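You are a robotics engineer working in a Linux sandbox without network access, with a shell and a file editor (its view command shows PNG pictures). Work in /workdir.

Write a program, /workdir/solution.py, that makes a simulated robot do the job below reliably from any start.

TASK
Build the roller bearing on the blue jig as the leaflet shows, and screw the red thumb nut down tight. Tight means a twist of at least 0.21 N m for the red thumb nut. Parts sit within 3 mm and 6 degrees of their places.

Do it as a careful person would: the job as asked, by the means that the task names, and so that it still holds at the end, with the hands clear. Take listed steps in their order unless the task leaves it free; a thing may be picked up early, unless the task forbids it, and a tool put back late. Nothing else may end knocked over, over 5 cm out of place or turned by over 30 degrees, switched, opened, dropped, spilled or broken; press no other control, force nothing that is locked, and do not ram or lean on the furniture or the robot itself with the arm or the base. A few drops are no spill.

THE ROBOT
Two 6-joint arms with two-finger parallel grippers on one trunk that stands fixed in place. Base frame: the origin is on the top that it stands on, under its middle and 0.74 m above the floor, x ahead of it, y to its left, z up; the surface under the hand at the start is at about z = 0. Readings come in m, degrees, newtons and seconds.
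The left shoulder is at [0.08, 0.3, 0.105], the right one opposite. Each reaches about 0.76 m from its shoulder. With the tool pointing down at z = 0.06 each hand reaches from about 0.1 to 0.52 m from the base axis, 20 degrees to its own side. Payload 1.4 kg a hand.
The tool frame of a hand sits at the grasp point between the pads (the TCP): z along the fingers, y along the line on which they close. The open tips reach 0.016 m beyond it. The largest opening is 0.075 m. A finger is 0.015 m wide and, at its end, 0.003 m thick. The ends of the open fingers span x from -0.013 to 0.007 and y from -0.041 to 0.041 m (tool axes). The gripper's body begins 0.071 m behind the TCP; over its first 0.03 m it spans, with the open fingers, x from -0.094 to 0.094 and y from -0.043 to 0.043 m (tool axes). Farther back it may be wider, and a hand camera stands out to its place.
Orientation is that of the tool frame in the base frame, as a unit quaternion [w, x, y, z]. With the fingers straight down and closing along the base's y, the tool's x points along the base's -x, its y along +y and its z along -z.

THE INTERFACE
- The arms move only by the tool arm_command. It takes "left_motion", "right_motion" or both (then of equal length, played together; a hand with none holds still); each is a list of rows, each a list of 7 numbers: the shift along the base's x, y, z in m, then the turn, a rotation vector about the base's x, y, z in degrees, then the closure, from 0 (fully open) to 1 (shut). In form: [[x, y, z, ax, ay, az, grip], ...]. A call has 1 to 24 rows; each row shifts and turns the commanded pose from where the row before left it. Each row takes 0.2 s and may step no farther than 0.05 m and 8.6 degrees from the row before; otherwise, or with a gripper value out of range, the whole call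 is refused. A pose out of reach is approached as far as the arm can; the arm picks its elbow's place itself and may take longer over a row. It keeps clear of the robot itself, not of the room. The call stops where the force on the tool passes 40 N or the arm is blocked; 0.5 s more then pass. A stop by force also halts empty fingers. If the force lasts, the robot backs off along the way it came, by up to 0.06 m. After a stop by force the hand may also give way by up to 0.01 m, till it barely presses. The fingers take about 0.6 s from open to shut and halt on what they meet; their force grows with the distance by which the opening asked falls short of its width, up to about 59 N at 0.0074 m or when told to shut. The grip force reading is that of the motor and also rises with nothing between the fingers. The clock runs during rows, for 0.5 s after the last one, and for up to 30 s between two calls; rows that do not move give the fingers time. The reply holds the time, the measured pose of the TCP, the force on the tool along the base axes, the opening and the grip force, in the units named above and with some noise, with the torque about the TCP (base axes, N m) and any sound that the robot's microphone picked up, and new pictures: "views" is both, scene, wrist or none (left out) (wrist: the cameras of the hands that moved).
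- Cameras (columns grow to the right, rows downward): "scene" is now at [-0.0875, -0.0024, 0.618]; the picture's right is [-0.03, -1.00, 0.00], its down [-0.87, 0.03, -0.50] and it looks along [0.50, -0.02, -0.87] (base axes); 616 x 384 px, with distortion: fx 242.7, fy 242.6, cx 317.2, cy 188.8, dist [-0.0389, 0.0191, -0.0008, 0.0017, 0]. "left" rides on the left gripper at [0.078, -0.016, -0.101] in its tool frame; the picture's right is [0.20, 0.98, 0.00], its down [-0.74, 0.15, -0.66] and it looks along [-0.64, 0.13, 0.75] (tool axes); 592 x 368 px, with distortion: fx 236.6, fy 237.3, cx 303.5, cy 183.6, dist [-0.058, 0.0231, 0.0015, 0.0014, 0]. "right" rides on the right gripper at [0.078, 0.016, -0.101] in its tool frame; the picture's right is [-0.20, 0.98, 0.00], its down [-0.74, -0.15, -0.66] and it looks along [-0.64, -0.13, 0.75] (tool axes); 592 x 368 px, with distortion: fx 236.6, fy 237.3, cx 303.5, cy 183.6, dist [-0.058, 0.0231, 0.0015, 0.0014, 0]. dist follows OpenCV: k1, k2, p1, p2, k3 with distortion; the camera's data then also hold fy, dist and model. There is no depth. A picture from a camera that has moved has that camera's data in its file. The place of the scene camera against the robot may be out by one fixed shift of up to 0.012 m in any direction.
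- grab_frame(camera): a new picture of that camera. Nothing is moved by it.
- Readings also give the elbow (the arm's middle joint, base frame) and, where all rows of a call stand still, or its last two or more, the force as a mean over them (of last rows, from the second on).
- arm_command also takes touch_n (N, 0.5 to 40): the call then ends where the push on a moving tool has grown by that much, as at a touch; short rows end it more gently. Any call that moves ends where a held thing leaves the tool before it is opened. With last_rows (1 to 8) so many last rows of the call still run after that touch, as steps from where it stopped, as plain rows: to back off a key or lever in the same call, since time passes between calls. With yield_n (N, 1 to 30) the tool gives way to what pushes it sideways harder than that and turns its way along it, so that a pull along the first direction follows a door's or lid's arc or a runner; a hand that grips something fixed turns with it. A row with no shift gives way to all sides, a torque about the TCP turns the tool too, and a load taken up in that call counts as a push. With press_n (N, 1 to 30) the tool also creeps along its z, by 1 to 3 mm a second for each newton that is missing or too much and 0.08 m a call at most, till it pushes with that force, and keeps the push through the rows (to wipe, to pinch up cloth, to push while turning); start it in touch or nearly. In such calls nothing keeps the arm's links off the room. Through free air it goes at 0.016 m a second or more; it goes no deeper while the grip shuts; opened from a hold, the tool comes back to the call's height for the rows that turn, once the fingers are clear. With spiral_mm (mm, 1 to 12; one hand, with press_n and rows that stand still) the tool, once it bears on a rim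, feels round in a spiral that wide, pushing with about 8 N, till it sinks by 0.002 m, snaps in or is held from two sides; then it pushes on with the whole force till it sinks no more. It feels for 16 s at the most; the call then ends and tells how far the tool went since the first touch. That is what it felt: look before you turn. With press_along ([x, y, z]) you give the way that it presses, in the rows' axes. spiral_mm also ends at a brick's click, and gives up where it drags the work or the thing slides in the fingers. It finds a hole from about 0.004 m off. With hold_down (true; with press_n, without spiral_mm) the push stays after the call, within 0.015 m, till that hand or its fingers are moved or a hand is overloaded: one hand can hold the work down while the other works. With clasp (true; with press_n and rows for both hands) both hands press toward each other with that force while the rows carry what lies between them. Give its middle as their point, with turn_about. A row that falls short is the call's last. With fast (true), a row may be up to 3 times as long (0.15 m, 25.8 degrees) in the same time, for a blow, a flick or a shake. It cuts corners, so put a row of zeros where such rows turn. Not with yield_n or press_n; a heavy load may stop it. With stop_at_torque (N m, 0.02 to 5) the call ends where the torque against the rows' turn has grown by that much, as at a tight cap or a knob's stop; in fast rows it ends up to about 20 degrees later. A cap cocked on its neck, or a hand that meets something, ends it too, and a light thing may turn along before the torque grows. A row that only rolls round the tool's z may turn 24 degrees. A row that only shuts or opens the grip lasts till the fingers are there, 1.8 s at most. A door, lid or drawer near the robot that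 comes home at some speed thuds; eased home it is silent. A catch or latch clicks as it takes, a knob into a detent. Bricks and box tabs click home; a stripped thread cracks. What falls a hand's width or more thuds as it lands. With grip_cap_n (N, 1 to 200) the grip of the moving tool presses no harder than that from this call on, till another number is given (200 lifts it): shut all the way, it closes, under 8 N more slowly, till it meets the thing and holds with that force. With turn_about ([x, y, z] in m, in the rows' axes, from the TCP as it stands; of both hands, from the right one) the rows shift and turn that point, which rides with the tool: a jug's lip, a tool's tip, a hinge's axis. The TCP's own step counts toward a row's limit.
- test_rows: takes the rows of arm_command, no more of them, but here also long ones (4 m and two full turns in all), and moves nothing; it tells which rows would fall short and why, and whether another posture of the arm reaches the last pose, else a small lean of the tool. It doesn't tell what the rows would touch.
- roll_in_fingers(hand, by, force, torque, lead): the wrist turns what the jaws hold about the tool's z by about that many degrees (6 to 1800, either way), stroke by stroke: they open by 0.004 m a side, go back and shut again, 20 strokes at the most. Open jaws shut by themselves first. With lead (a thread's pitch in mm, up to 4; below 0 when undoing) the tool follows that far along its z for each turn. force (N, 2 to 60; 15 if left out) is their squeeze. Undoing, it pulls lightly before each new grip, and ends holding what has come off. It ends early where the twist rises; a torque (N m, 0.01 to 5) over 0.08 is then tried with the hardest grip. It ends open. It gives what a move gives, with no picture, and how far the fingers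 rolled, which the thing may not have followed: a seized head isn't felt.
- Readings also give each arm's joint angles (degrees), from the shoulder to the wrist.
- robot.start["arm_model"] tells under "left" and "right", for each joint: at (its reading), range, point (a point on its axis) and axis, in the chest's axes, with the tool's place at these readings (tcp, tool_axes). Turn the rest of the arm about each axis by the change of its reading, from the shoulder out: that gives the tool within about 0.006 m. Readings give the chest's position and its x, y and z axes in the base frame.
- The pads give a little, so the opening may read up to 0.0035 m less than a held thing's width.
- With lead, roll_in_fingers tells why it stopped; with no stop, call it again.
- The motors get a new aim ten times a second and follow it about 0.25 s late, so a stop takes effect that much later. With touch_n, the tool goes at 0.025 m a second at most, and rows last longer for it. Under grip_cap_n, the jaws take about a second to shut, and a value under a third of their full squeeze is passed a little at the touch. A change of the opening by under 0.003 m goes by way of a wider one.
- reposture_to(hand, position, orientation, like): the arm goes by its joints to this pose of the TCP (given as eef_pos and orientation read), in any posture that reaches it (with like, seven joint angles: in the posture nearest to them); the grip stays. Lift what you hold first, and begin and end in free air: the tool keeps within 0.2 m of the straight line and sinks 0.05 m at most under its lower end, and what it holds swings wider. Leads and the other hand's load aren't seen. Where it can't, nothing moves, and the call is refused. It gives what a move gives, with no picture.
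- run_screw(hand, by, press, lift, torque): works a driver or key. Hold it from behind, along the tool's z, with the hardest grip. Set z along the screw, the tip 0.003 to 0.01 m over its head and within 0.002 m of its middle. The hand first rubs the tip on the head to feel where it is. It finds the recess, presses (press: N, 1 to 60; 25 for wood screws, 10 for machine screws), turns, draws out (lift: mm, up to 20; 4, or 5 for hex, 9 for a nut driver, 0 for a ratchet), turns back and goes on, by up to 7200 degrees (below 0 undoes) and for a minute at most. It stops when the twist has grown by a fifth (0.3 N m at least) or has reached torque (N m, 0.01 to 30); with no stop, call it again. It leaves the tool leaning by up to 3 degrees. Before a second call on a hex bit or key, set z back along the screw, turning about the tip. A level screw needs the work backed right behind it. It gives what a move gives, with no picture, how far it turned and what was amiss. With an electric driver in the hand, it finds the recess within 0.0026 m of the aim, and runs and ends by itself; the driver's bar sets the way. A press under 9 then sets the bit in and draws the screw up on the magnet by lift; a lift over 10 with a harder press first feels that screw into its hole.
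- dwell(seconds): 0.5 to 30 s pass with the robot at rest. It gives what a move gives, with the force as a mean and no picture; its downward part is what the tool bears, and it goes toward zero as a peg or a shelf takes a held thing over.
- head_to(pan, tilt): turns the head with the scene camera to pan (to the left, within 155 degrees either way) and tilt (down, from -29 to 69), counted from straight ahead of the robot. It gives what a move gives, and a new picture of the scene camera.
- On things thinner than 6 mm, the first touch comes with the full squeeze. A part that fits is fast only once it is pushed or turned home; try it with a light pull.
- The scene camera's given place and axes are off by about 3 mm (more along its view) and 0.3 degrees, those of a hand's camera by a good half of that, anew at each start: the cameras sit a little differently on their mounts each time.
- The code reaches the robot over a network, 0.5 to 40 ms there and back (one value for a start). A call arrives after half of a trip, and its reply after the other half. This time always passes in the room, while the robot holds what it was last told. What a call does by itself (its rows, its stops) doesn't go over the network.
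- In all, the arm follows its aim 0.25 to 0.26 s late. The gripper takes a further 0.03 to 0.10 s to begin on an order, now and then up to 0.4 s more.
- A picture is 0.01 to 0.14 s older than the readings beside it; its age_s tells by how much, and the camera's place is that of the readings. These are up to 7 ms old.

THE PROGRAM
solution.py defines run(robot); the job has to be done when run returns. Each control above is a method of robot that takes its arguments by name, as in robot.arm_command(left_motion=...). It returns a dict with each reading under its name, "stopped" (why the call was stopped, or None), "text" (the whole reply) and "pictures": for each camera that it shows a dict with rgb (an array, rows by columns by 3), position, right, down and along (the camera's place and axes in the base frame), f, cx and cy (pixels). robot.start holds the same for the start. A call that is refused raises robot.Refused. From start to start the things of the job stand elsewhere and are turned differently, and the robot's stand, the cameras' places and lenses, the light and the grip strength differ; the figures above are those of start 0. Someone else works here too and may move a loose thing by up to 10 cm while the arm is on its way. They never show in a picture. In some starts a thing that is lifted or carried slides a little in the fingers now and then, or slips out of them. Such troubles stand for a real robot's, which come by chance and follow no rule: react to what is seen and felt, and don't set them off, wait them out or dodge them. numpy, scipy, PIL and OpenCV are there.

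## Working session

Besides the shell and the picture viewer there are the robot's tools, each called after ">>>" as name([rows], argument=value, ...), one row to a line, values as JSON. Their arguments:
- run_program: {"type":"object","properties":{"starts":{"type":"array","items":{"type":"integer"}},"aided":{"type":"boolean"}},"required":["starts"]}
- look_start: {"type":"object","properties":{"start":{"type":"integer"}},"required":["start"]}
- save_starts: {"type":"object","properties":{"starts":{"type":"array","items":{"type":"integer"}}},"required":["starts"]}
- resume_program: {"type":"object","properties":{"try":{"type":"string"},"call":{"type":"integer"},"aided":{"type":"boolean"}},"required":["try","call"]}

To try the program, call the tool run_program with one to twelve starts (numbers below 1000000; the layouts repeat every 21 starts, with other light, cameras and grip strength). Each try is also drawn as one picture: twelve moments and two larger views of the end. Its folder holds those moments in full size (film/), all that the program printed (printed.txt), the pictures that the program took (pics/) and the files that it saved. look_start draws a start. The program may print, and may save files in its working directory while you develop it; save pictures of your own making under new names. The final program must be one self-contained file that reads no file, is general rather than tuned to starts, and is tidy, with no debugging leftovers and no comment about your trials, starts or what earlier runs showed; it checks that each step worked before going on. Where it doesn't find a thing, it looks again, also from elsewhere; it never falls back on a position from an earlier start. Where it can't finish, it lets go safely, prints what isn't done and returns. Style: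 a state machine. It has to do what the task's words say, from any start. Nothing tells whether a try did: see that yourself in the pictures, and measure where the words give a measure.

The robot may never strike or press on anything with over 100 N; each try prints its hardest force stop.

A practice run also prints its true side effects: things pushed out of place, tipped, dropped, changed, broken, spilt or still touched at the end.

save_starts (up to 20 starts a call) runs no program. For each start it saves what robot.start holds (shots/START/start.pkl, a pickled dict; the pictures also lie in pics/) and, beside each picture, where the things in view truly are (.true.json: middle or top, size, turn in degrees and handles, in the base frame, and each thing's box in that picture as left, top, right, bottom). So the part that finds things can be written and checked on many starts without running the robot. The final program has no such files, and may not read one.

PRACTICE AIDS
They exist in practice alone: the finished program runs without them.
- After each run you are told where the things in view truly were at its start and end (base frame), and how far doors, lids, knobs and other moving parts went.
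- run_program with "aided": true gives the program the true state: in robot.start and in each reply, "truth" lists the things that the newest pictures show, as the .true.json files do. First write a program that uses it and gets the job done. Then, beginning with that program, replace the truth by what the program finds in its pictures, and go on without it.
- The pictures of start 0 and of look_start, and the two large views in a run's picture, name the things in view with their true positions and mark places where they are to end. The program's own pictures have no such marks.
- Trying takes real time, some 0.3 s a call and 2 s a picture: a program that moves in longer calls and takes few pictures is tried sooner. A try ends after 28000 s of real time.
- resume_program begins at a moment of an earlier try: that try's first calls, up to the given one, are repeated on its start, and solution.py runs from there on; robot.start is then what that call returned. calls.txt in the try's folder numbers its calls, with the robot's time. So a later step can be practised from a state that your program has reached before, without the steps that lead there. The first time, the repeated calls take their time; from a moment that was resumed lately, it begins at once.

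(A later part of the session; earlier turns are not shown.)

```bash
cd /workdir; cat src/d_shapes.py src/e_survey.py src/f_body.py
```

```text
# --------------------------------------------------------------------------
# What the things look like.  Each frame has its origin in the middle of the
# thing's foot; a tube is (bore, radius, foot, top).
# --------------------------------------------------------------------------

STEEL = np.array([1.0, -0.9, 0.5])
DARK = np.array([-0.3, -0.4, -0.3])
BLACK = np.array([0.5, -1.4, 0.5])
BLUE = np.array([-0.1, -0.9, 1.0])
BRASS = np.array([0.8, 0.1, -0.9])
ORANGE = np.array([0.9, -0.3, -0.6])
RED = np.array([0.6, -0.6, 0.0])
BRIGHT = np.array([0.5, -0.2, 0.6])
ANY = np.zeros(3)
PAPER = np.array([0.8, -0.5, 0.3])

PLATE_HALF, PLATE_TOP = 70 * MM, 12 * MM
POST = (0.0, 21.9 * MM, PLATE_TOP, 56.5 * MM)
STUD = (0.0, 4 * MM, POST[3], 81 * MM)
TRAY_HALF, TRAY_PITCH, TRAY_HOLE = np.array([64.4, 85.6]) * MM, 42 * MM, 7.7 * MM
LEAFLET_HALF, LEAFLET_SLANT, LEAFLET_LEAN, LEAFLET_DEPTH = 0.217, 0.31, 30 * DEG, 0.19
POCKETS = 12
POCKET_STEP = 2 * np.pi / POCKETS
PITCH_RADIUS, POCKET_RADIUS = 36.75 * MM, 8.4 * MM
CAGE_BASE = (33.2 * MM, 41.5 * MM, 0.0, 5 * MM)
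CAGE_TOP = 26 * MM


def unhidden(edges, eye, tubes):
    for tube in tubes:
        edges = edges[~behind(edges.points, eye, tube, -0.5 * MM)]
    return edges


def near_half(radius, z, cue, count, eye, far=False, bore=False, span=0.85):
    """The arc of a circle that is turned toward the eye, or the rest of it."""
    half = np.arccos(min(radius / max(np.hypot(eye[0], eye[1]), 1e-6), 1.0))
    half = (np.pi - half if far else half) * span
    return circle_edge(radius, z, cue, count, bore, np.arctan2(eye[1], eye[0]) + far * np.pi - half, 2 * half)


def flanks(radius, foot, top, cue, count, eye):
    """The two lines along which a cylinder's side turns away from the eye."""
    half = np.arccos(min(radius / max(np.hypot(eye[0], eye[1]), 1e-6), 1.0))
    a, b = (heading(np.arctan2(eye[1], eye[0]) + s * half) for s in (-1, 1))
    return (line_edge(a * radius + UP * foot, a * radius + UP * top, a, cue, count)
            + line_edge(b * radius + UP * foot, b * radius + UP * top, b, cue, count))


def slab_shape(half, cue, eye):
    edges = []
    for k in range(4):
        out, side = heading(k * np.pi / 2), heading((k + 1) * np.pi / 2) * (half[1 - k % 2] - 5 * MM)
        near = eye @ out > half[k % 2]
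        middle = out * (half[k % 2] - 0.4 * MM) + UP * 0.9 * MM if near else out * half[k % 2] + UP * (PLATE_TOP - 0.5 * MM)
        edges.append(line_edge(middle - side, middle + side, out, cue, 30))
    return joined(edges)


def plate_shape(eye):
    return unhidden(slab_shape([PLATE_HALF] * 2, BLUE, eye), eye, [(0.0, POST[1] + 3 * MM, 0.0, POST[3] + 3 * MM)])


def jig_shape(eye):
    post = (near_half(POST[1] - 0.4 * MM, POST[3] - 1.6 * MM, DARK, 24, eye, far=True)
            + flanks(POST[1], POST[2] + 8 * MM, POST[3] - 3 * MM, DARK, 8, eye))
    return plate_shape(eye) + post[~behind(post.points, eye, STUD, 1.5 * MM)]


def tray_shape(eye):
    hole = circle_edge(TRAY_HOLE, PLATE_TOP, np.array([0.7, 0.3, 0.0]), 12, bore=True)
    holes = [hole.moved(Pose(np.array([i, j, 0]) * TRAY_PITCH)) for i in (-1, 0, 1) for j in (-1.5, -0.5, 0.5, 1.5)]
    return joined(holes + [slab_shape(TRAY_HALF, ORANGE, eye)])


def leaflet_corners():
    rise = np.array([np.sin(LEAFLET_LEAN), 0, np.cos(LEAFLET_LEAN)]) * LEAFLET_SLANT
    left, right = np.array([0, LEAFLET_HALF, 0]), np.array([0, -LEAFLET_HALF, 0])
    return np.array([left, right, right + rise, left + rise, left + [LEAFLET_DEPTH, 0, 0], right + [LEAFLET_DEPTH, 0, 0]])


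def leaflet_shape(eye):
    left, right, top_right, top_left = leaflet_corners()[:4]
    return (line_edge(left, right, (-1, 0, 0), PAPER, 40)
            + line_edge(right, (right + top_right) / 2, (0, -1, 0), PAPER, 12)
            + line_edge(left, (left + top_left) / 2, (0, 1, 0), PAPER, 12))


def finger_shape(opening):
    edges = []
    for s in (1, -1):
        def at(x, y, z):
            return np.array([x * MM, s * (opening / 2 + y * MM), z * MM])
        edges += [line_edge(at(-8.8, 0, 12), at(-24.5, 0, -8), (0, -s, 0), DARK, 14),
                  line_edge(at(6.33, 3.36, 10), at(6.33, 6.55, -8), (0, s, 0), DARK, 14),
                  line_edge(at(5.58, 0.8, 16), at(5.58, 1.8, 16), UP, DARK, 3)]
    return joined(edges)


FINGER_SECTIONS = np.array([(16.5, -3, 6, 2.5), (11, -10, 6.5, 3.3), (-12, -28, 7, 7), (-52, -52, 9, 24), (-71, -62, 9, 24)]) * MM


def finger_blocks(opening):
    """The corners of the convex pieces of both fingers, in the tool's frame."""
    return [np.array([(x, s * (opening / 2 + y), z) for z, x0, x1, thick in FINGER_SECTIONS[k:k + 2]
                      for x in (x0, x1) for y in (0, thick)])
            for s in (1, -1) for k in range(len(FINGER_SECTIONS) - 1)]


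def block(x, y, z):
    return np.array([(a, b, c) for a in x for b in y for c in z], float)


HAND_BODY = block((-0.094, 0.012), (-0.066, 0.066), (-0.13, -0.066))


def in_cage(points):
    r = np.hypot(points[..., 0], points[..., 1])
    turn = wrap(np.arctan2(points[..., 1], points[..., 0]), POCKET_STEP)
    in_pocket = r * r + PITCH_RADIUS ** 2 - 2 * r * PITCH_RADIUS * np.cos(turn) < POCKET_RADIUS ** 2
    return (r > CAGE_BASE[0]) & (r < CAGE_BASE[1]) & ((points[..., 2] <= CAGE_BASE[3]) | ~in_pocket)


def prong_corner(radius, sign):
    """A corner of the prong that stands on the x axis."""
    pocket = np.arccos((radius ** 2 + PITCH_RADIUS ** 2 - POCKET_RADIUS ** 2) / (2 * radius * PITCH_RADIUS))
    return radius * heading(sign * (POCKET_STEP / 2 - pocket))


def cage_shape(eye):
    """The cage's outline against what lies behind it; a pocket lies on its x axis."""
    bore, radius, _, floor = CAGE_BASE
    top = UP * CAGE_TOP
    edges = [near_half(radius, 0.0, BRASS, 40, eye), near_half(radius, floor, BRASS, 40, eye, far=True),
             near_half(bore, floor, BRASS, 40, eye, bore=True)]
    for k in range(POCKETS):
        frame = Pose(R=rot_z((k + 0.5) * POCKET_STEP))
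        corners = frame.to_world(np.array([prong_corner(r, s) for r in (bore, radius) for s in (-1, 1)]))
        aside = unit(np.cross(UP, corners.mean(0) - eye))
        for s in (-1, 1):
            corner = corners[np.argmax(corners @ aside * s)]
            edges.append(line_edge(corner + UP * (floor + 2 * MM), corner + top, aside * s, BRASS, 7))
        edges.append(line_edge(corners[0] + top, corners[1] + top, -frame.R[:, 0], BRASS, 2))
        edges.append(line_edge(corners[2] + top, corners[3] + top, frame.R[:, 0], BRASS, 4))
    edges = joined(edges)
    beside = edges.points + 1.5 * MM * edges.out
    levels = (np.linspace(0, CAGE_TOP, 19)[:, None] - beside[:, 2]) / (eye[2] - beside[:, 2])
    return edges[~in_cage(beside + levels[..., None] * (eye - beside)).any(0)]


def filled_cage_shape(pockets, eye):
    """The cage on the jig, by its foot, the tops of its prongs and those of the rollers in these pockets."""
    places = [Pose(heading(k * POCKET_STEP) * PITCH_RADIUS, rot_z(k * POCKET_STEP)) for k in range(POCKETS)]
    top = joined([circle_edge(7.8 * MM, CAGE_TOP, BRASS, 4, True, s * np.pi / 2 - 0.45, 0.9) for s in (1, -1)])
    edges = joined([near_half(CAGE_BASE[1], 0.0, BRASS, 40, eye)] + [top.moved(place) for place in places]
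                   + [circle_edge(CAGE_BASE[1], CAGE_TOP, BRASS, 3, False, (k + 0.5) * POCKET_STEP - 0.08, 0.16) for k in range(POCKETS)])
    rollers = [places[k].shifted(places[k].R[:, 0] * 0.25 * MM + UP * CAGE_BASE[3]) for k in pockets]
    for roller in rollers:
        edges = edges[~behind(roller.to_local(edges.points), roller.to_local(eye), (0.0, 7.5 * MM, 0.0, 25 * MM), 0.3 * MM)]
    return joined([edges] + [roller_shape(eye)[::2].moved(roller) for roller in rollers])


def inner_ring_shape(eye):
    flange = unhidden(near_half(32.2 * MM, 4.7 * MM, STEEL, 20, eye, span=0.7), eye, [(0, 29.3 * MM, 0, 31 * MM)])
    return flange + circle_edge(28.5 * MM, 30.7 * MM, STEEL, 48) + circle_edge(22.6 * MM, 30.3 * MM, STEEL, 40, bore=True)


def angle_ring_shape(eye):
    return near_half(32.2 * MM, 4.5 * MM, STEEL, 40, eye, span=1.3) + circle_edge(22.5 * MM, 13.5 * MM, STEEL, 40, bore=True)


def outer_ring_shape(eye):
    return circle_edge(49.5 * MM, 35.5 * MM, STEEL, 72) + circle_edge(44.4 * MM, 35 * MM, STEEL, 72, bore=True)


def roller_shape(eye):
    return circle_edge(7.27 * MM, 24.4 * MM, STEEL, 24)


def held_roller_shape(eye):
    """In the fingers a roller mirrors them and the jig, so only its silhouette is of use."""
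    return (near_half(7.55 * MM, 24.25 * MM, ANY, 16, eye, far=True, span=0.8) + flanks(7.55 * MM, 2 * MM, 20 * MM, ANY, 10, eye)
            + near_half(7.55 * MM, 0.75 * MM, ANY, 20, eye, span=0.95))


def fallen_roller_shape(eye):
    """A roller that lies along the x axis; its end faces and its underside mirror the bench."""
    radius, half = 7.5 * MM, 12 * MM
    lying = Pose(UP * radius, rot_y(np.pi / 2))
    eye = lying.to_local(eye)
    top = np.pi + wrap(np.arctan2(eye[1], eye[0]) - np.pi) / 2
    arc = circle_edge(radius, 0.0, BRIGHT, 8, start=top - 0.9, span=1.8)
    ends = [Outline(arc.points + UP * s * half, arc.along, UP * s, BRIGHT) for s in (-1, 1)]
    return joined(ends + [flanks(radius - 0.5 * MM, -half + MM, half - MM, BRIGHT, 10, eye)]).moved(lying)


def disc_shape(eye):
    return near_half(27 * MM, 9 * MM, BLACK, 40, eye, far=True, span=1) + near_half(27 * MM, 2 * MM, BLACK, 24, eye)


def close_disc_shape(eye):
    """Over the jig anything may lie behind the disc."""
    return disc_shape(eye).cued(ANY)


def nut_shape(eye):
    return (near_half(14.9 * MM, 15.9 * MM, STEEL, 30, eye, far=True, span=1) + near_half(14.9 * MM, 2.3 * MM, RED, 16, eye)
            + circle_edge(4.2 * MM, 15.9 * MM, -DARK, 14, bore=True))


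def close_nut_shape(eye):
    """Over the jig only its colour sets the nut off."""
    return nut_shape(eye).cued(RED)


# --------------------------------------------------------------------------
# Finding things on the bench
# --------------------------------------------------------------------------


def ramp(x, low, high):
    return np.clip((x - low) / (high - low), 0, 1)


class Plan:
    """A view laid flat on the level z, with soft maps of what colour each cell is."""

    def __init__(self, view, z, middle=(0.4, 0.0), half=(0.52, 0.78), cell=2 * MM):
        self.z, self.cell = z, cell
        self.corner = np.array(middle[:2]) - half
        x, y = (self.corner[k] + cell * np.arange(int(2 * half[k] / cell) + 1) for k in (0, 1))
        self.points = np.stack(np.broadcast_arrays(x[:, None], y[None, :], z), -1)
        pixels = view.project(self.points)
        self.seen = view.shows(pixels) & (view.pose.to_local(self.points)[..., 2] > 0.03)
        self.rgb = view.sample(pixels)
        r, g, b = np.moveaxis(np.log(self.rgb + 0.03), -1, 0)
        self.light = self.rgb.mean(2)
        self.green, self.blue, self.warm, self.red = g - (r + b) / 2, b - g, r - b, r - g

    def bench(self):
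        return ramp(self.green, 0.03, 0.12) * ramp(self.warm, 0.3, 0.12) * ramp(self.blue, 0.05, -0.05)

    def kernel(self, inside, reach):
        """A mean over the cells for which inside(x, y) holds."""
        t = np.arange(-int(reach / self.cell) - 1, int(reach / self.cell) + 2) * self.cell
        mask = inside(t[:, None], t[None, :]).astype(np.float32)
        return mask / mask.sum()

    def ring(self, bore, radius):
        return self.kernel(lambda x, y: (np.hypot(x, y) >= bore) & (np.hypot(x, y) <= radius), radius)

    def total(self, layer, kernel):
        return cv2.filter2D((layer * self.seen).astype(np.float32), -1, kernel, borderType=cv2.BORDER_CONSTANT)

    def mean(self, layer, kernel, least=0.5):
        """The mean of layer under the kernel, pulled to zero where too little of it is seen."""
        return self.total(layer, kernel) / np.maximum(self.total(1, kernel), least)

    def peaks(self, score, least, apart, most):
        size = 2 * int(apart / self.cell) + 1
        i, j = np.nonzero((score >= least) & (score == ndimage.maximum_filter(score, size)))
        order = np.argsort(-score[i, j])[:most]
        return [(self.points[a, b] * [1, 1, 0], float(score[a, b])) for a, b in zip(i[order], j[order])]


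ON_BENCH = np.array([10 * MM, 10 * MM, 0.1 * MM, 0.001, 0.001, 0.1])


def find_slab(view, shape, layer_of, radius, turn):
    """The best pose of a coloured plate whose outline repeats after turn."""
    plan = Plan(view, PLATE_TOP, cell=4 * MM)
    layer = layer_of(plan)
    score = plan.mean(layer, plan.ring(0.02, radius)) * (0.3 + plan.mean(plan.bench(), plan.ring(1.5 * radius, 1.8 * radius)))
    best = None
    for place, _ in plan.peaks(score, 0.2, 0.06, 3):
        shifts, tries = grid_shifts(0.024, 2 * MM), []
        for yaw in np.arange(0, turn, 3 * DEG):
            pose = Pose(place, rot_z(yaw))
            scores = match_scores(view, shape(pose.to_local(view.pose.p))[::2].moved(pose), shifts)
            tries.append((scores.max(), yaw, shifts[scores.argmax()]))
        _, yaw, shift = max(tries, key=lambda t: t[0])
        fit = fit_outline(view, shape, Pose(place + shift, rot_z(yaw)), ON_BENCH, reaches=(2, 1.5, 1.5))
        if fit.support > 0.6 and (best is None or fit.count > best.count):
            best = fit
    return best and upright(best.pose)


def upright(pose, z=0.0):
    return Pose([pose.p[0], pose.p[1], z], rot_z(pose.yaw))


def find_jig(view):
    return find_slab(view, jig_shape, lambda p: ramp(p.blue, 0.0, 0.2) * ramp(p.warm, -0.1, -0.3), 0.066, np.pi / 2)


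def find_tray(view):
    return find_slab(view, tray_shape, lambda p: ramp(p.warm, 0.3, 0.6) * ramp(p.red, 0.0, 0.15), 0.066, np.pi)


def find_leaflet(view, jig):
    """The leaflet's pose: its foot is a long border between bench and paper that faces the jig."""
    plan = Plan(view, 0.0, cell=6 * MM)
    bench = plan.bench()
    paper = ramp(plan.green, 0.12, 0.05) * ramp(plan.light, 0.4, 0.55)
    best = (0.0, None)
    for yaw in np.arange(-120, 120, 3) * DEG:
        def band(near, far, inner, outer):
            def inside(x, y):
                ahead, aside = x * np.cos(yaw) + y * np.sin(yaw), np.abs(y * np.cos(yaw) - x * np.sin(yaw))
                return (ahead >= near) & (ahead <= far) & (aside >= inner) & (aside <= outer)
            return plan.kernel(inside, outer + 0.02)
        score = (plan.mean(paper, band(0.003, 0.03, 0, LEAFLET_HALF)) * plan.mean(bench, band(-0.03, -0.003, 0, LEAFLET_HALF))
                 * (1 - 0.5 * plan.mean(paper, band(0.003, 0.03, LEAFLET_HALF + 0.01, LEAFLET_HALF + 0.05), 0.1)))
        offset = plan.points - jig.p
        score *= (offset @ heading(yaw) > 0.08) & (np.linalg.norm(offset, axis=2) < 0.4)
        if score.max() > best[0]:
            best = (score.max(), Pose(plan.points[np.unravel_index(score.argmax(), score.shape)], rot_z(yaw)))
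    if best[0] < 0.3:
        return None
    return upright(fit_outline(view, leaflet_shape, best[1], ON_BENCH * [2, 2, 1, 1, 1, 1], search=0.03).pose)


# --------------------------------------------------------------------------
# The robot's own body
# --------------------------------------------------------------------------

TRUNK_FOOT, TRUNK_RADIUS = 0.062, 0.03
TRUNK_AXIS = np.array([(0.0, 0.0, 0.04), (-0.11, 0.0, 0.45)])
CAMERA_BLOCK = block((0.05, 0.1), (-0.035, 0.035), (-0.135, -0.085))
SPHERE = unit(np.array([(a, b, c) for a in (-1, 0, 1) for b in (-1, 0, 1) for c in (-1, 0, 1) if a or b or c], float))


def arm_capsules(hand, q):
    """The links from the bench to the hand as (end, end, radius)."""
    tool, (shoulder, elbow, wrist, swivel) = arm_chain(hand, q)
    base = arm_base(hand)
    bulge = rot_z(q[0]) @ rot_y(q[1] + q[2]) @ (UP * FOREARM[2])
    return [(base * [1, 1, 0.2], base, 0.05), (shoulder, elbow, 0.043), (elbow, elbow + bulge, 0.056),
            (elbow + bulge, wrist, 0.04), (wrist, swivel, 0.046), (swivel, swivel + tool.R[:, 2] * 0.06, 0.04)]


def hide_hand(view, tool, opening, margin=2):
    for corners in finger_blocks(opening) + [HAND_BODY]:
        view.hide(tool.to_world(corners), margin)


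def hide_arm(view, hand, q, opening):
    for a, b, radius in arm_capsules(hand, q):
        view.hide(np.vstack([a + SPHERE * radius, b + SPHERE * radius]), 1)
    tool = forward(hand, q)
    hide_hand(view, tool, opening, 4)
    view.hide(tool.to_world(np.vstack([CAMERA_BLOCK, HAND_BODY[HAND_BODY[:, 2] < -0.1]])))


def hide_stand(view):
    """The trunk, and the plates on which the arms stand."""
    view.hide(SPHERE * [TRUNK_FOOT, TRUNK_FOOT, 0.02] + UP * 0.02)
    view.hide(np.vstack([SPHERE * TRUNK_RADIUS + end for end in TRUNK_AXIS]))
    for hand in SIDE:
        view.hide(block((-0.04, 0.04), (-0.103, 0.103), (0, 0.005)) + arm_base(hand) * [1, 1, 0], 1)
```

```bash
cd /workdir; cat src/g_space.py src/h_arm.py src/i_calib.py
```

```text
# --------------------------------------------------------------------------
# Free space and ways through it
# --------------------------------------------------------------------------

CLUTTER_TOP = 0.04


def hand_points(opening):
    """Points all over the hand, in the tool's frame."""
    z = np.array([16.5, 11, 6, 0, -6, -12, -20, -30, -41, -52, -62]) * MM
    x0, x1, thick = (np.interp(-z, -FINGER_SECTIONS[:, 0], FINGER_SECTIONS[:, k]) for k in (1, 2, 3))
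    fingers = [np.c_[x0 + (x1 - x0) * along, s * (opening / 2 + thick * across), z]
               for along in (0, 0.33, 0.67, 1) for across in (0, 1) for s in (1, -1)]
    body = block(np.linspace(-0.094, 0.012, 5), np.linspace(-0.066, 0.066, 5), (-0.066, -0.12))
    camera = block((0.04, 0.07, 0.096), (-0.04, 0, 0.04), (-0.08, -0.135))
    return np.vstack(fingers + [body, camera])


def capsule_gap(points, a, b, radius):
    t = np.clip(((points - a) * (b - a)).sum(-1) / ((b - a) ** 2).sum(-1), 0, 1)
    return np.linalg.norm(points - a - t[..., None] * (b - a), axis=-1) - radius


class Space:
    """What an arm must not touch; each obstacle gives the points' distances from it."""

    def __init__(self, floor=0.0):
        self.obstacles = [lambda p: p[..., 2] - floor]
        self.add_capsule(*TRUNK_AXIS, TRUNK_RADIUS)
        self.add_column(np.zeros(3), TRUNK_FOOT, 0.05)

    def add_capsule(self, a, b, radius):
        self.obstacles.append(lambda p: capsule_gap(p, a, b, radius))

    def add_column(self, place, radius, top):
        self.obstacles.append(lambda p: np.maximum(np.hypot(p[..., 0] - place[0], p[..., 1] - place[1]) - radius,
                                                   p[..., 2] - top))

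    def add_slab(self, pose, half, top):
        self.obstacles.append(lambda p: np.maximum((np.abs(pose.to_local(p)[..., :2]) - half).max(-1), p[..., 2] - top))

    def add_leaflet(self, pose, margin):
        top = LEAFLET_SLANT * np.cos(LEAFLET_LEAN)
        normals = np.array([(-np.cos(LEAFLET_LEAN), 0, np.sin(LEAFLET_LEAN)), (1, 0, 0), (0, 1, 0), (0, -1, 0), (0, 0, 1)])
        sides = np.array([0, LEAFLET_DEPTH, LEAFLET_HALF, LEAFLET_HALF, top]) + margin
        self.obstacles.append(lambda p: (pose.to_local(p) @ normals.T - sides).max(-1))

    def add_arm(self, hand, q):
        tool = forward(hand, q)
        for capsule in arm_capsules(hand, q):
            self.add_capsule(*capsule)
        self.add_capsule(*tool.to_world(np.array([(-0.05, 0, -0.1), (0.05, 0, -0.1)])), 0.075)
        self.add_capsule(*tool.to_world(np.array([(-0.01, 0, -0.06), (0.0, 0, -0.01)])), 0.05)

    def gap(self, points):
        return np.min([obstacle(points) for obstacle in self.obstacles], axis=0)

    def room(self, hand, postures, points):
        """The least gap between the obstacles and an arm with these points on its tool."""
        tools, links = zip(*((forward(hand, q), arm_capsules(hand, q)) for q in postures))
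        cloud = np.array([tool.to_world(points) for tool in tools])
        a, b, radius = (np.array([[capsule[k] for capsule in arm] for arm in links]) for k in range(3))
        beads = a[:, 2:, None] + (b - a)[:, 2:, None] * np.linspace(0, 1, 4)[:, None]
        own = [capsule_gap(cloud, a[:, k, None], b[:, k, None], radius[0, k] - 9 * MM).min() for k in (0, 1)]
        return min(self.gap(cloud).min(), (self.gap(beads) - radius[:, 2:, None]).min(), *own)


def between(a, b, step):
    """Postures from a (left out) to b, no joint turning by more than step at a time."""
    count = max(1, int(np.ceil(np.abs((b - a) / step).max())))
    return [a + (b - a) * k / count for k in range(1, count + 1)]


JOINT_COST = np.array([1.0, 1.0, 0.8, 0.5, 0.5, 0.25])


def find_way(space, hand, start, goal, points, margin=0.012):
    """Postures that lead from start to goal by straight joint moves; None if there are none."""
    margin = min(margin, space.room(hand, [start, goal], points) - 2 * MM)

    def free(a, b):
        postures = between(a, b, 3 * DEG / JOINT_COST)
        return all(space.room(hand, part, points) >= margin for part in (postures[::-4], postures))

    def length(way):
        return sum(np.linalg.norm((b - a) * JOINT_COST) for a, b in zip([start] + way, way))

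    def drawn_in(swing, roll):
        for reach, height, pitch in ((0.3, 0.16, 10), (0.36, 0.2, 30), (0.24, 0.15, 0), (0.3, 0.25, 30), (0.4, 0.38, 70)):
            q = inverse(hand, Pose(arm_base(hand) * [1, 1, 0] + heading(swing) * reach + UP * height,
                                   tool_axes(swing, pitch * DEG)))
            if joint_room(q) > 0:
                yield np.r_[q[:5], roll]

    if free(start, goal):
        return [goal]
    middle = (start + goal) / 2
    ways = [[middle - np.array([0, 1, 0, 0, 0, 0]) * lift * DEG, goal] for lift in (5, 10, 20)]
    ways += [[via, goal] for q in (start, middle, goal) for via in drawn_in(q[0], q[5])]
    ways += [[a, b, goal] for a, b in zip(drawn_in(start[0], start[5]), drawn_in(goal[0], goal[5]))]
    ways += [[a, b, goal] for a, b in zip(drawn_in(start[0], 0.0), drawn_in(goal[0], 0.0))]
    return next((way for way in sorted(ways, key=length) if all(map(free, [start] + way, way))), None)


# --------------------------------------------------------------------------
# Moving an arm
# --------------------------------------------------------------------------

FULL_OPENING = 0.075
PLAY = np.array([0.17, 0.05, 0.05, 0.06, 0.12, 0.18]) * DEG
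DRAG = np.array([0.33, 0.1, 0.85, 0.75, 0.75, 0.65]) * DEG
DRAG_PER_TORQUE = np.array([0, 0.12, 0, 0, 0, 0]) * DEG
STIFFNESS = np.array([80, 80, 80, 10, 10, 10])
BRISK, GENTLE, SLOW = 0.045, 0.021, 0.005


class Setback(Exception):
    """Something did not go as planned; the job takes stock and goes on."""


class Arm:
    """One arm in terms of its motors' angles.

    Friction holds each joint short of its aim, so the aim is set ahead by a
    lead that is learnt on the way.  side tells on which side of its play each
    joint rests; goals are postures of the links, which lag by that play.
    """

    def __init__(self, robot, name):
        self.robot, self.name = robot, name
        self.reply = robot.start
        self.q = joints_of_reply(name, self.reply)
        self.aim, self.side, self.load, self.grip = None, np.zeros(6), NO_LOAD, 0.0
        self.learnt = np.zeros((2, 6))

    @property
    def opening(self):
        return self.reply[self.name + "_gripper_width"]

    @property
    def links(self):
        return self.q - PLAY * self.side

    @property
    def state(self):
        return self.q, self.side, self.load

    def note(self, reply, passed=()):
        """Take in a reply, after a move through the postures passed."""
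        self.reply = reply
        for q in list(passed) + [joints_of_reply(self.name, reply)]:
            self.side = np.clip(self.side + (q - self.q) / PLAY, -1, 1)
            self.q = q

    def lead(self, q, way):
        """How far the aim lies ahead of q for joints that go that way (1 or -1; 0 to rest)."""
        own = weight_torques(self.name, q)
        drag = DRAG + DRAG_PER_TORQUE * np.abs(own) + (self.learnt[0] - self.learnt[1]) / 2
        return way * drag + self.learnt.mean(0) - (weight_torques(self.name, q, self.load) - own) / STIFFNESS

    def learn(self, goal, way):
        miss = np.clip(goal - self.q, -0.8 * DEG, 0.8 * DEG)
        self.learnt = np.clip(self.learnt + 0.3 * miss * np.array([way > 0, way < 0]), -1.2 * DEG, 1.2 * DEG)

    def fix_aim(self):
        """Make the aim known again, after a call that ended at a place of its own choice."""
        self.aim = self.q + self.lead(self.q, 0)
        tool = forward(self.name, self.aim)
        x, y, z, w = Rotation.from_matrix(tool.R).as_quat()
        self.note(self.robot.reposture_to(hand=self.name, position=tool.p.tolist(), orientation=[w, x, y, z],
                                          like=reading_of_joints(self.name, self.aim)))

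    def send(self, aims, grips=None, passed=(), look=False, **options):
        """Play a row for each aim; raises Setback if the call ends early."""
        poses = [forward(self.name, q) for q in [self.aim] + aims]
        grips = grips or [self.grip] * len(aims)
        rows = [[*(a.twist_to(b) / np.repeat([1, DEG], 3)).tolist(), float(grip)]
                for a, b, grip in zip(poses, poses[1:], grips)]
        self.aim, self.grip = aims[-1], grips[-1]
        for first in range(0, len(rows), 24):
            if look and first + 24 >= len(rows):
                options["views"] = "wrist"
            reply = self.robot.arm_command(**{self.name + "_motion": rows[first:first + 24]}, **options)
            stop = reply["stopped"] or next((key for key in reply if "out of reach" in key), None)
            if stop:
                self.aim = None
                self.note(reply)
                raise Setback(f"the {self.name} arm stopped: {stop}")
        self.note(reply, passed)

    def rows_to(self, a, b, pace=BRISK):
        """Aims from a (left out) to b, each within the limits of a row."""
        count = 1
        while True:
            aims = [a + (b - a) * k / count for k in range(count + 1)]
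            poses = [forward(self.name, q) for q in aims]
            steps = np.linalg.norm(np.reshape([p.twist_to(n) for p, n in zip(poses, poses[1:])], (-1, 2, 3)), axis=2)
            excess = (steps / [pace, 8.4 * DEG]).max()
            if excess <= 1:
                return aims[1:]
            count = max(count + 1, int(count * excess))

    def follow(self, legs, opening=None, settle=1, look=False, open_first=False):
        """Go by straight joint moves through legs, a list of (posture, pace).

        After settle rows of rest the aim is drawn back, which stops all creep.
        """
        if self.aim is None:
            self.fix_aim()
        aims, passed, way, run = [self.aim] * (1 + open_first), [self.q], np.zeros(6), np.zeros(6)
        for links, pace in legs:
            q = passed[-1]
            step = links - q + PLAY * np.where(way, way, self.side)
            way = np.where(np.abs(step) > 0.1 * DEG, np.sign(step), way)
            goal = np.where(np.abs(step) > 0.1 * DEG, links + PLAY * way, q)
            run = np.where(run * (goal - q) > 0, run, 0) + goal - q
            start = q + self.lead(q, way)
            if pace < BRISK and np.abs(start - aims[-1]).max() > 1 * DEG:
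                aims += self.rows_to(aims[-1], start)
            aims += self.rows_to(aims[-1], goal + self.lead(goal, way), pace)
            passed.append(goal)
        if settle:
            aims += aims[-1:] * settle + [goal + self.lead(goal, 0.2 * way)]
        grips = None if opening is None else [1 - opening / FULL_OPENING] * (len(aims) - 1)
        self.send(aims[1:], grips, passed[1:-1], look)
        return goal, way * (np.abs(run) > 0.7 * DEG)

    def trim(self, links, tolerance):
        """Inch the joints toward links till each is within its tolerance; they move in jerks."""
        push, last, rest = np.zeros(6), np.zeros(6), self.q
        for _ in range(8):
            way = np.sign(links - self.links) * (np.abs(links - self.links) > tolerance)
            if not way.any():
                break
            push = np.where(way == last, push + 0.1 * DEG, -0.05 * DEG)
            goal, last = np.where(way, links + PLAY * way, np.where(np.isinf(tolerance), rest, self.q)), way
            aim = goal + self.lead(goal, way) + way * push
            self.send([aim, aim, goal + self.lead(goal, 0)])

    def set_opening(self, opening, look=False):
        self.send([self.aim], [1 - opening / FULL_OPENING], look=look)


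# --------------------------------------------------------------------------
# Where the hands and cameras truly are
# --------------------------------------------------------------------------


class Eye:
    """The errors of an arm and its camera, as numbers that Calibration fits.

    They are: each joint's zero, its play and its sag under torque, the shift of
    the arm's foot, and the shift and turn of the camera on the hand.
    """

    DOUBT = np.r_[np.array([1.5, 1.5, 1.5, 2, 2, 2.5]) * DEG, np.array([0.05, 0.05, 0.05, 0.05, 0.05, 0.05]) * DEG,
                  np.array([0, 0.1, 0.2, 0.5, 0.5, 0.5]) * DEG, [1.5 * MM] * 3, [0.3 * MM] * 3, [0.25 * DEG] * 3]
    SCATTER = np.array([0.05, 0.05, 0.05, 0.05, 0.05, 0.05]) * DEG

    def __init__(self, hand, mount):
        self.hand, self.first_mount = hand, mount
        self.x = np.zeros(len(self.DOUBT))

    @property
    def mount(self):
        return Pose(self.x[21:24], rot_vec(self.x[24:])) @ self.first_mount

    def joint_errors(self, q, side, load):
        return self.x[:6] - (PLAY + self.x[6:12]) * side + self.x[12:18] * weight_torques(self.hand, q, load)

    def tool(self, q, side=0, load=NO_LOAD):
        return forward(self.hand, q + self.joint_errors(q, side, load)).shifted(self.x[18:21])

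    def posture(self, tool, side=0, load=NO_LOAD):
        """The motors' angles that put the tool truly at a pose; None if it is too far."""
        q = inverse(self.hand, tool.shifted(-self.x[18:21]))
        return None if q is None else q - self.joint_errors(q, side, load)

    def camera(self, state):
        return self.tool(*state) @ self.mount

    def slopes(self, state, point):
        """The twists about a point, riding with the camera, of the errors and of the scatter."""
        q, side, load = state
        tool = self.tool(*state)
        joints = joint_twists(self.hand, q + self.joint_errors(*state), point)
        lever = point - tool.p
        return (np.hstack([joints, -joints * side, joints * weight_torques(self.hand, q, load), np.eye(6, 3),
                           np.vstack([tool.R, np.zeros((3, 3))]), np.vstack([np.cross(tool.R.T, lever).T, tool.R])]),
                joints * self.SCATTER)


class HeadEye:
    """The shift and turn of the head camera from where it is said to be."""

    DOUBT = np.array([7 * MM] * 3 + [0.3 * DEG] * 3)

    def __init__(self):
        self.x = np.zeros(6)

    def camera(self, told):
        return told.nudged(self.x)

    def slopes(self, told, point):
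        twists = np.eye(6)
        twists[:3, 3:] = np.cross(np.eye(3), point - told.p).T
        return twists, twists * np.repeat([1 * MM, 0.1 * DEG], 3)


class Mark:
    """A plate on the bench that the cameras are checked against."""

    DOUBT = np.array([0.05, 0.05, 0.2])
    TWISTS = np.eye(6)[:, [0, 1, 5]]

    def __init__(self, pose, shape):
        self.first, self.shape, self.x = pose, shape, np.zeros(3)

    @property
    def pose(self):
        return self.first.nudged(self.TWISTS @ self.x)


class Calibration:
    """Fits the eyes' errors and the marks' places to all sightings of the marks."""

    def __init__(self, unknowns):
        ends = np.cumsum([len(item.x) for item in unknowns])
        self.spans = [(item, slice(end - len(item.x), end)) for item, end in zip(unknowns, ends)]
        self.scale = np.concatenate([item.DOUBT for item in unknowns]) + 1e-9
        self.sightings, self.terms = [], []

    def term(self, eye, state, mark, seen, doubt):
        """What a sighting adds to the normal equations, around the present values."""
        camera, span = eye.camera(state), dict(self.spans)
        miss = (camera @ seen).twist_to(mark.pose)
        slope = np.zeros((6, len(self.scale)))
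        slope[:, span[eye]], scatter = eye.slopes(state, camera.to_world(seen.p))
        slope[:, span[mark]] = -Mark.TWISTS
        turn = np.kron(np.eye(2), camera.R)
        weight = np.linalg.inv(turn @ doubt @ turn.T + scatter @ scatter.T)
        settled = len(self.terms) == len(self.sightings) or sum(s[0] is eye for s in self.sightings) > 8
        weight /= np.sqrt(1 + settled * miss @ weight @ miss / 25)
        wanted = miss + slope @ np.concatenate([item.x for item, _ in self.spans])
        slope *= self.scale
        return np.c_[slope.T @ weight @ slope, slope.T @ weight @ wanted]

    def add(self, eye, state, mark, view, fit):
        """Take in a sighting; returns the likeliest pose of the camera at that moment."""
        turn = np.kron(np.eye(2), view.pose.R)
        doubt = np.linalg.inv(turn.T @ fit.information @ turn + np.eye(6))
        self.sightings.append((eye, state, mark, view.pose.inv() @ fit.pose, doubt))
        self.terms.append(self.term(*self.sightings[-1]))
        self.solve()
        camera = eye.camera(state)
        seen = camera @ view.pose.inv() @ fit.pose
        scatter = eye.slopes(state, seen.p)[1]
        scatter = 4 * scatter @ scatter.T
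        miss = scatter @ np.linalg.solve(scatter + turn @ doubt @ turn.T, seen.twist_to(mark.pose))
        return Pose(seen.p).nudged(miss) @ Pose(-seen.p) @ camera

    def solve(self):
        total = np.sum(self.terms, axis=0)
        x = np.linalg.solve(total[:, :-1] + np.eye(len(total)), total[:, -1]) * self.scale
        for item, span in self.spans:
            item.x = x[span]

    def refine(self, rounds=2):
        for _ in range(rounds if self.sightings else 0):
            self.terms = [self.term(*sighting) for sighting in self.sightings]
            self.solve()
```

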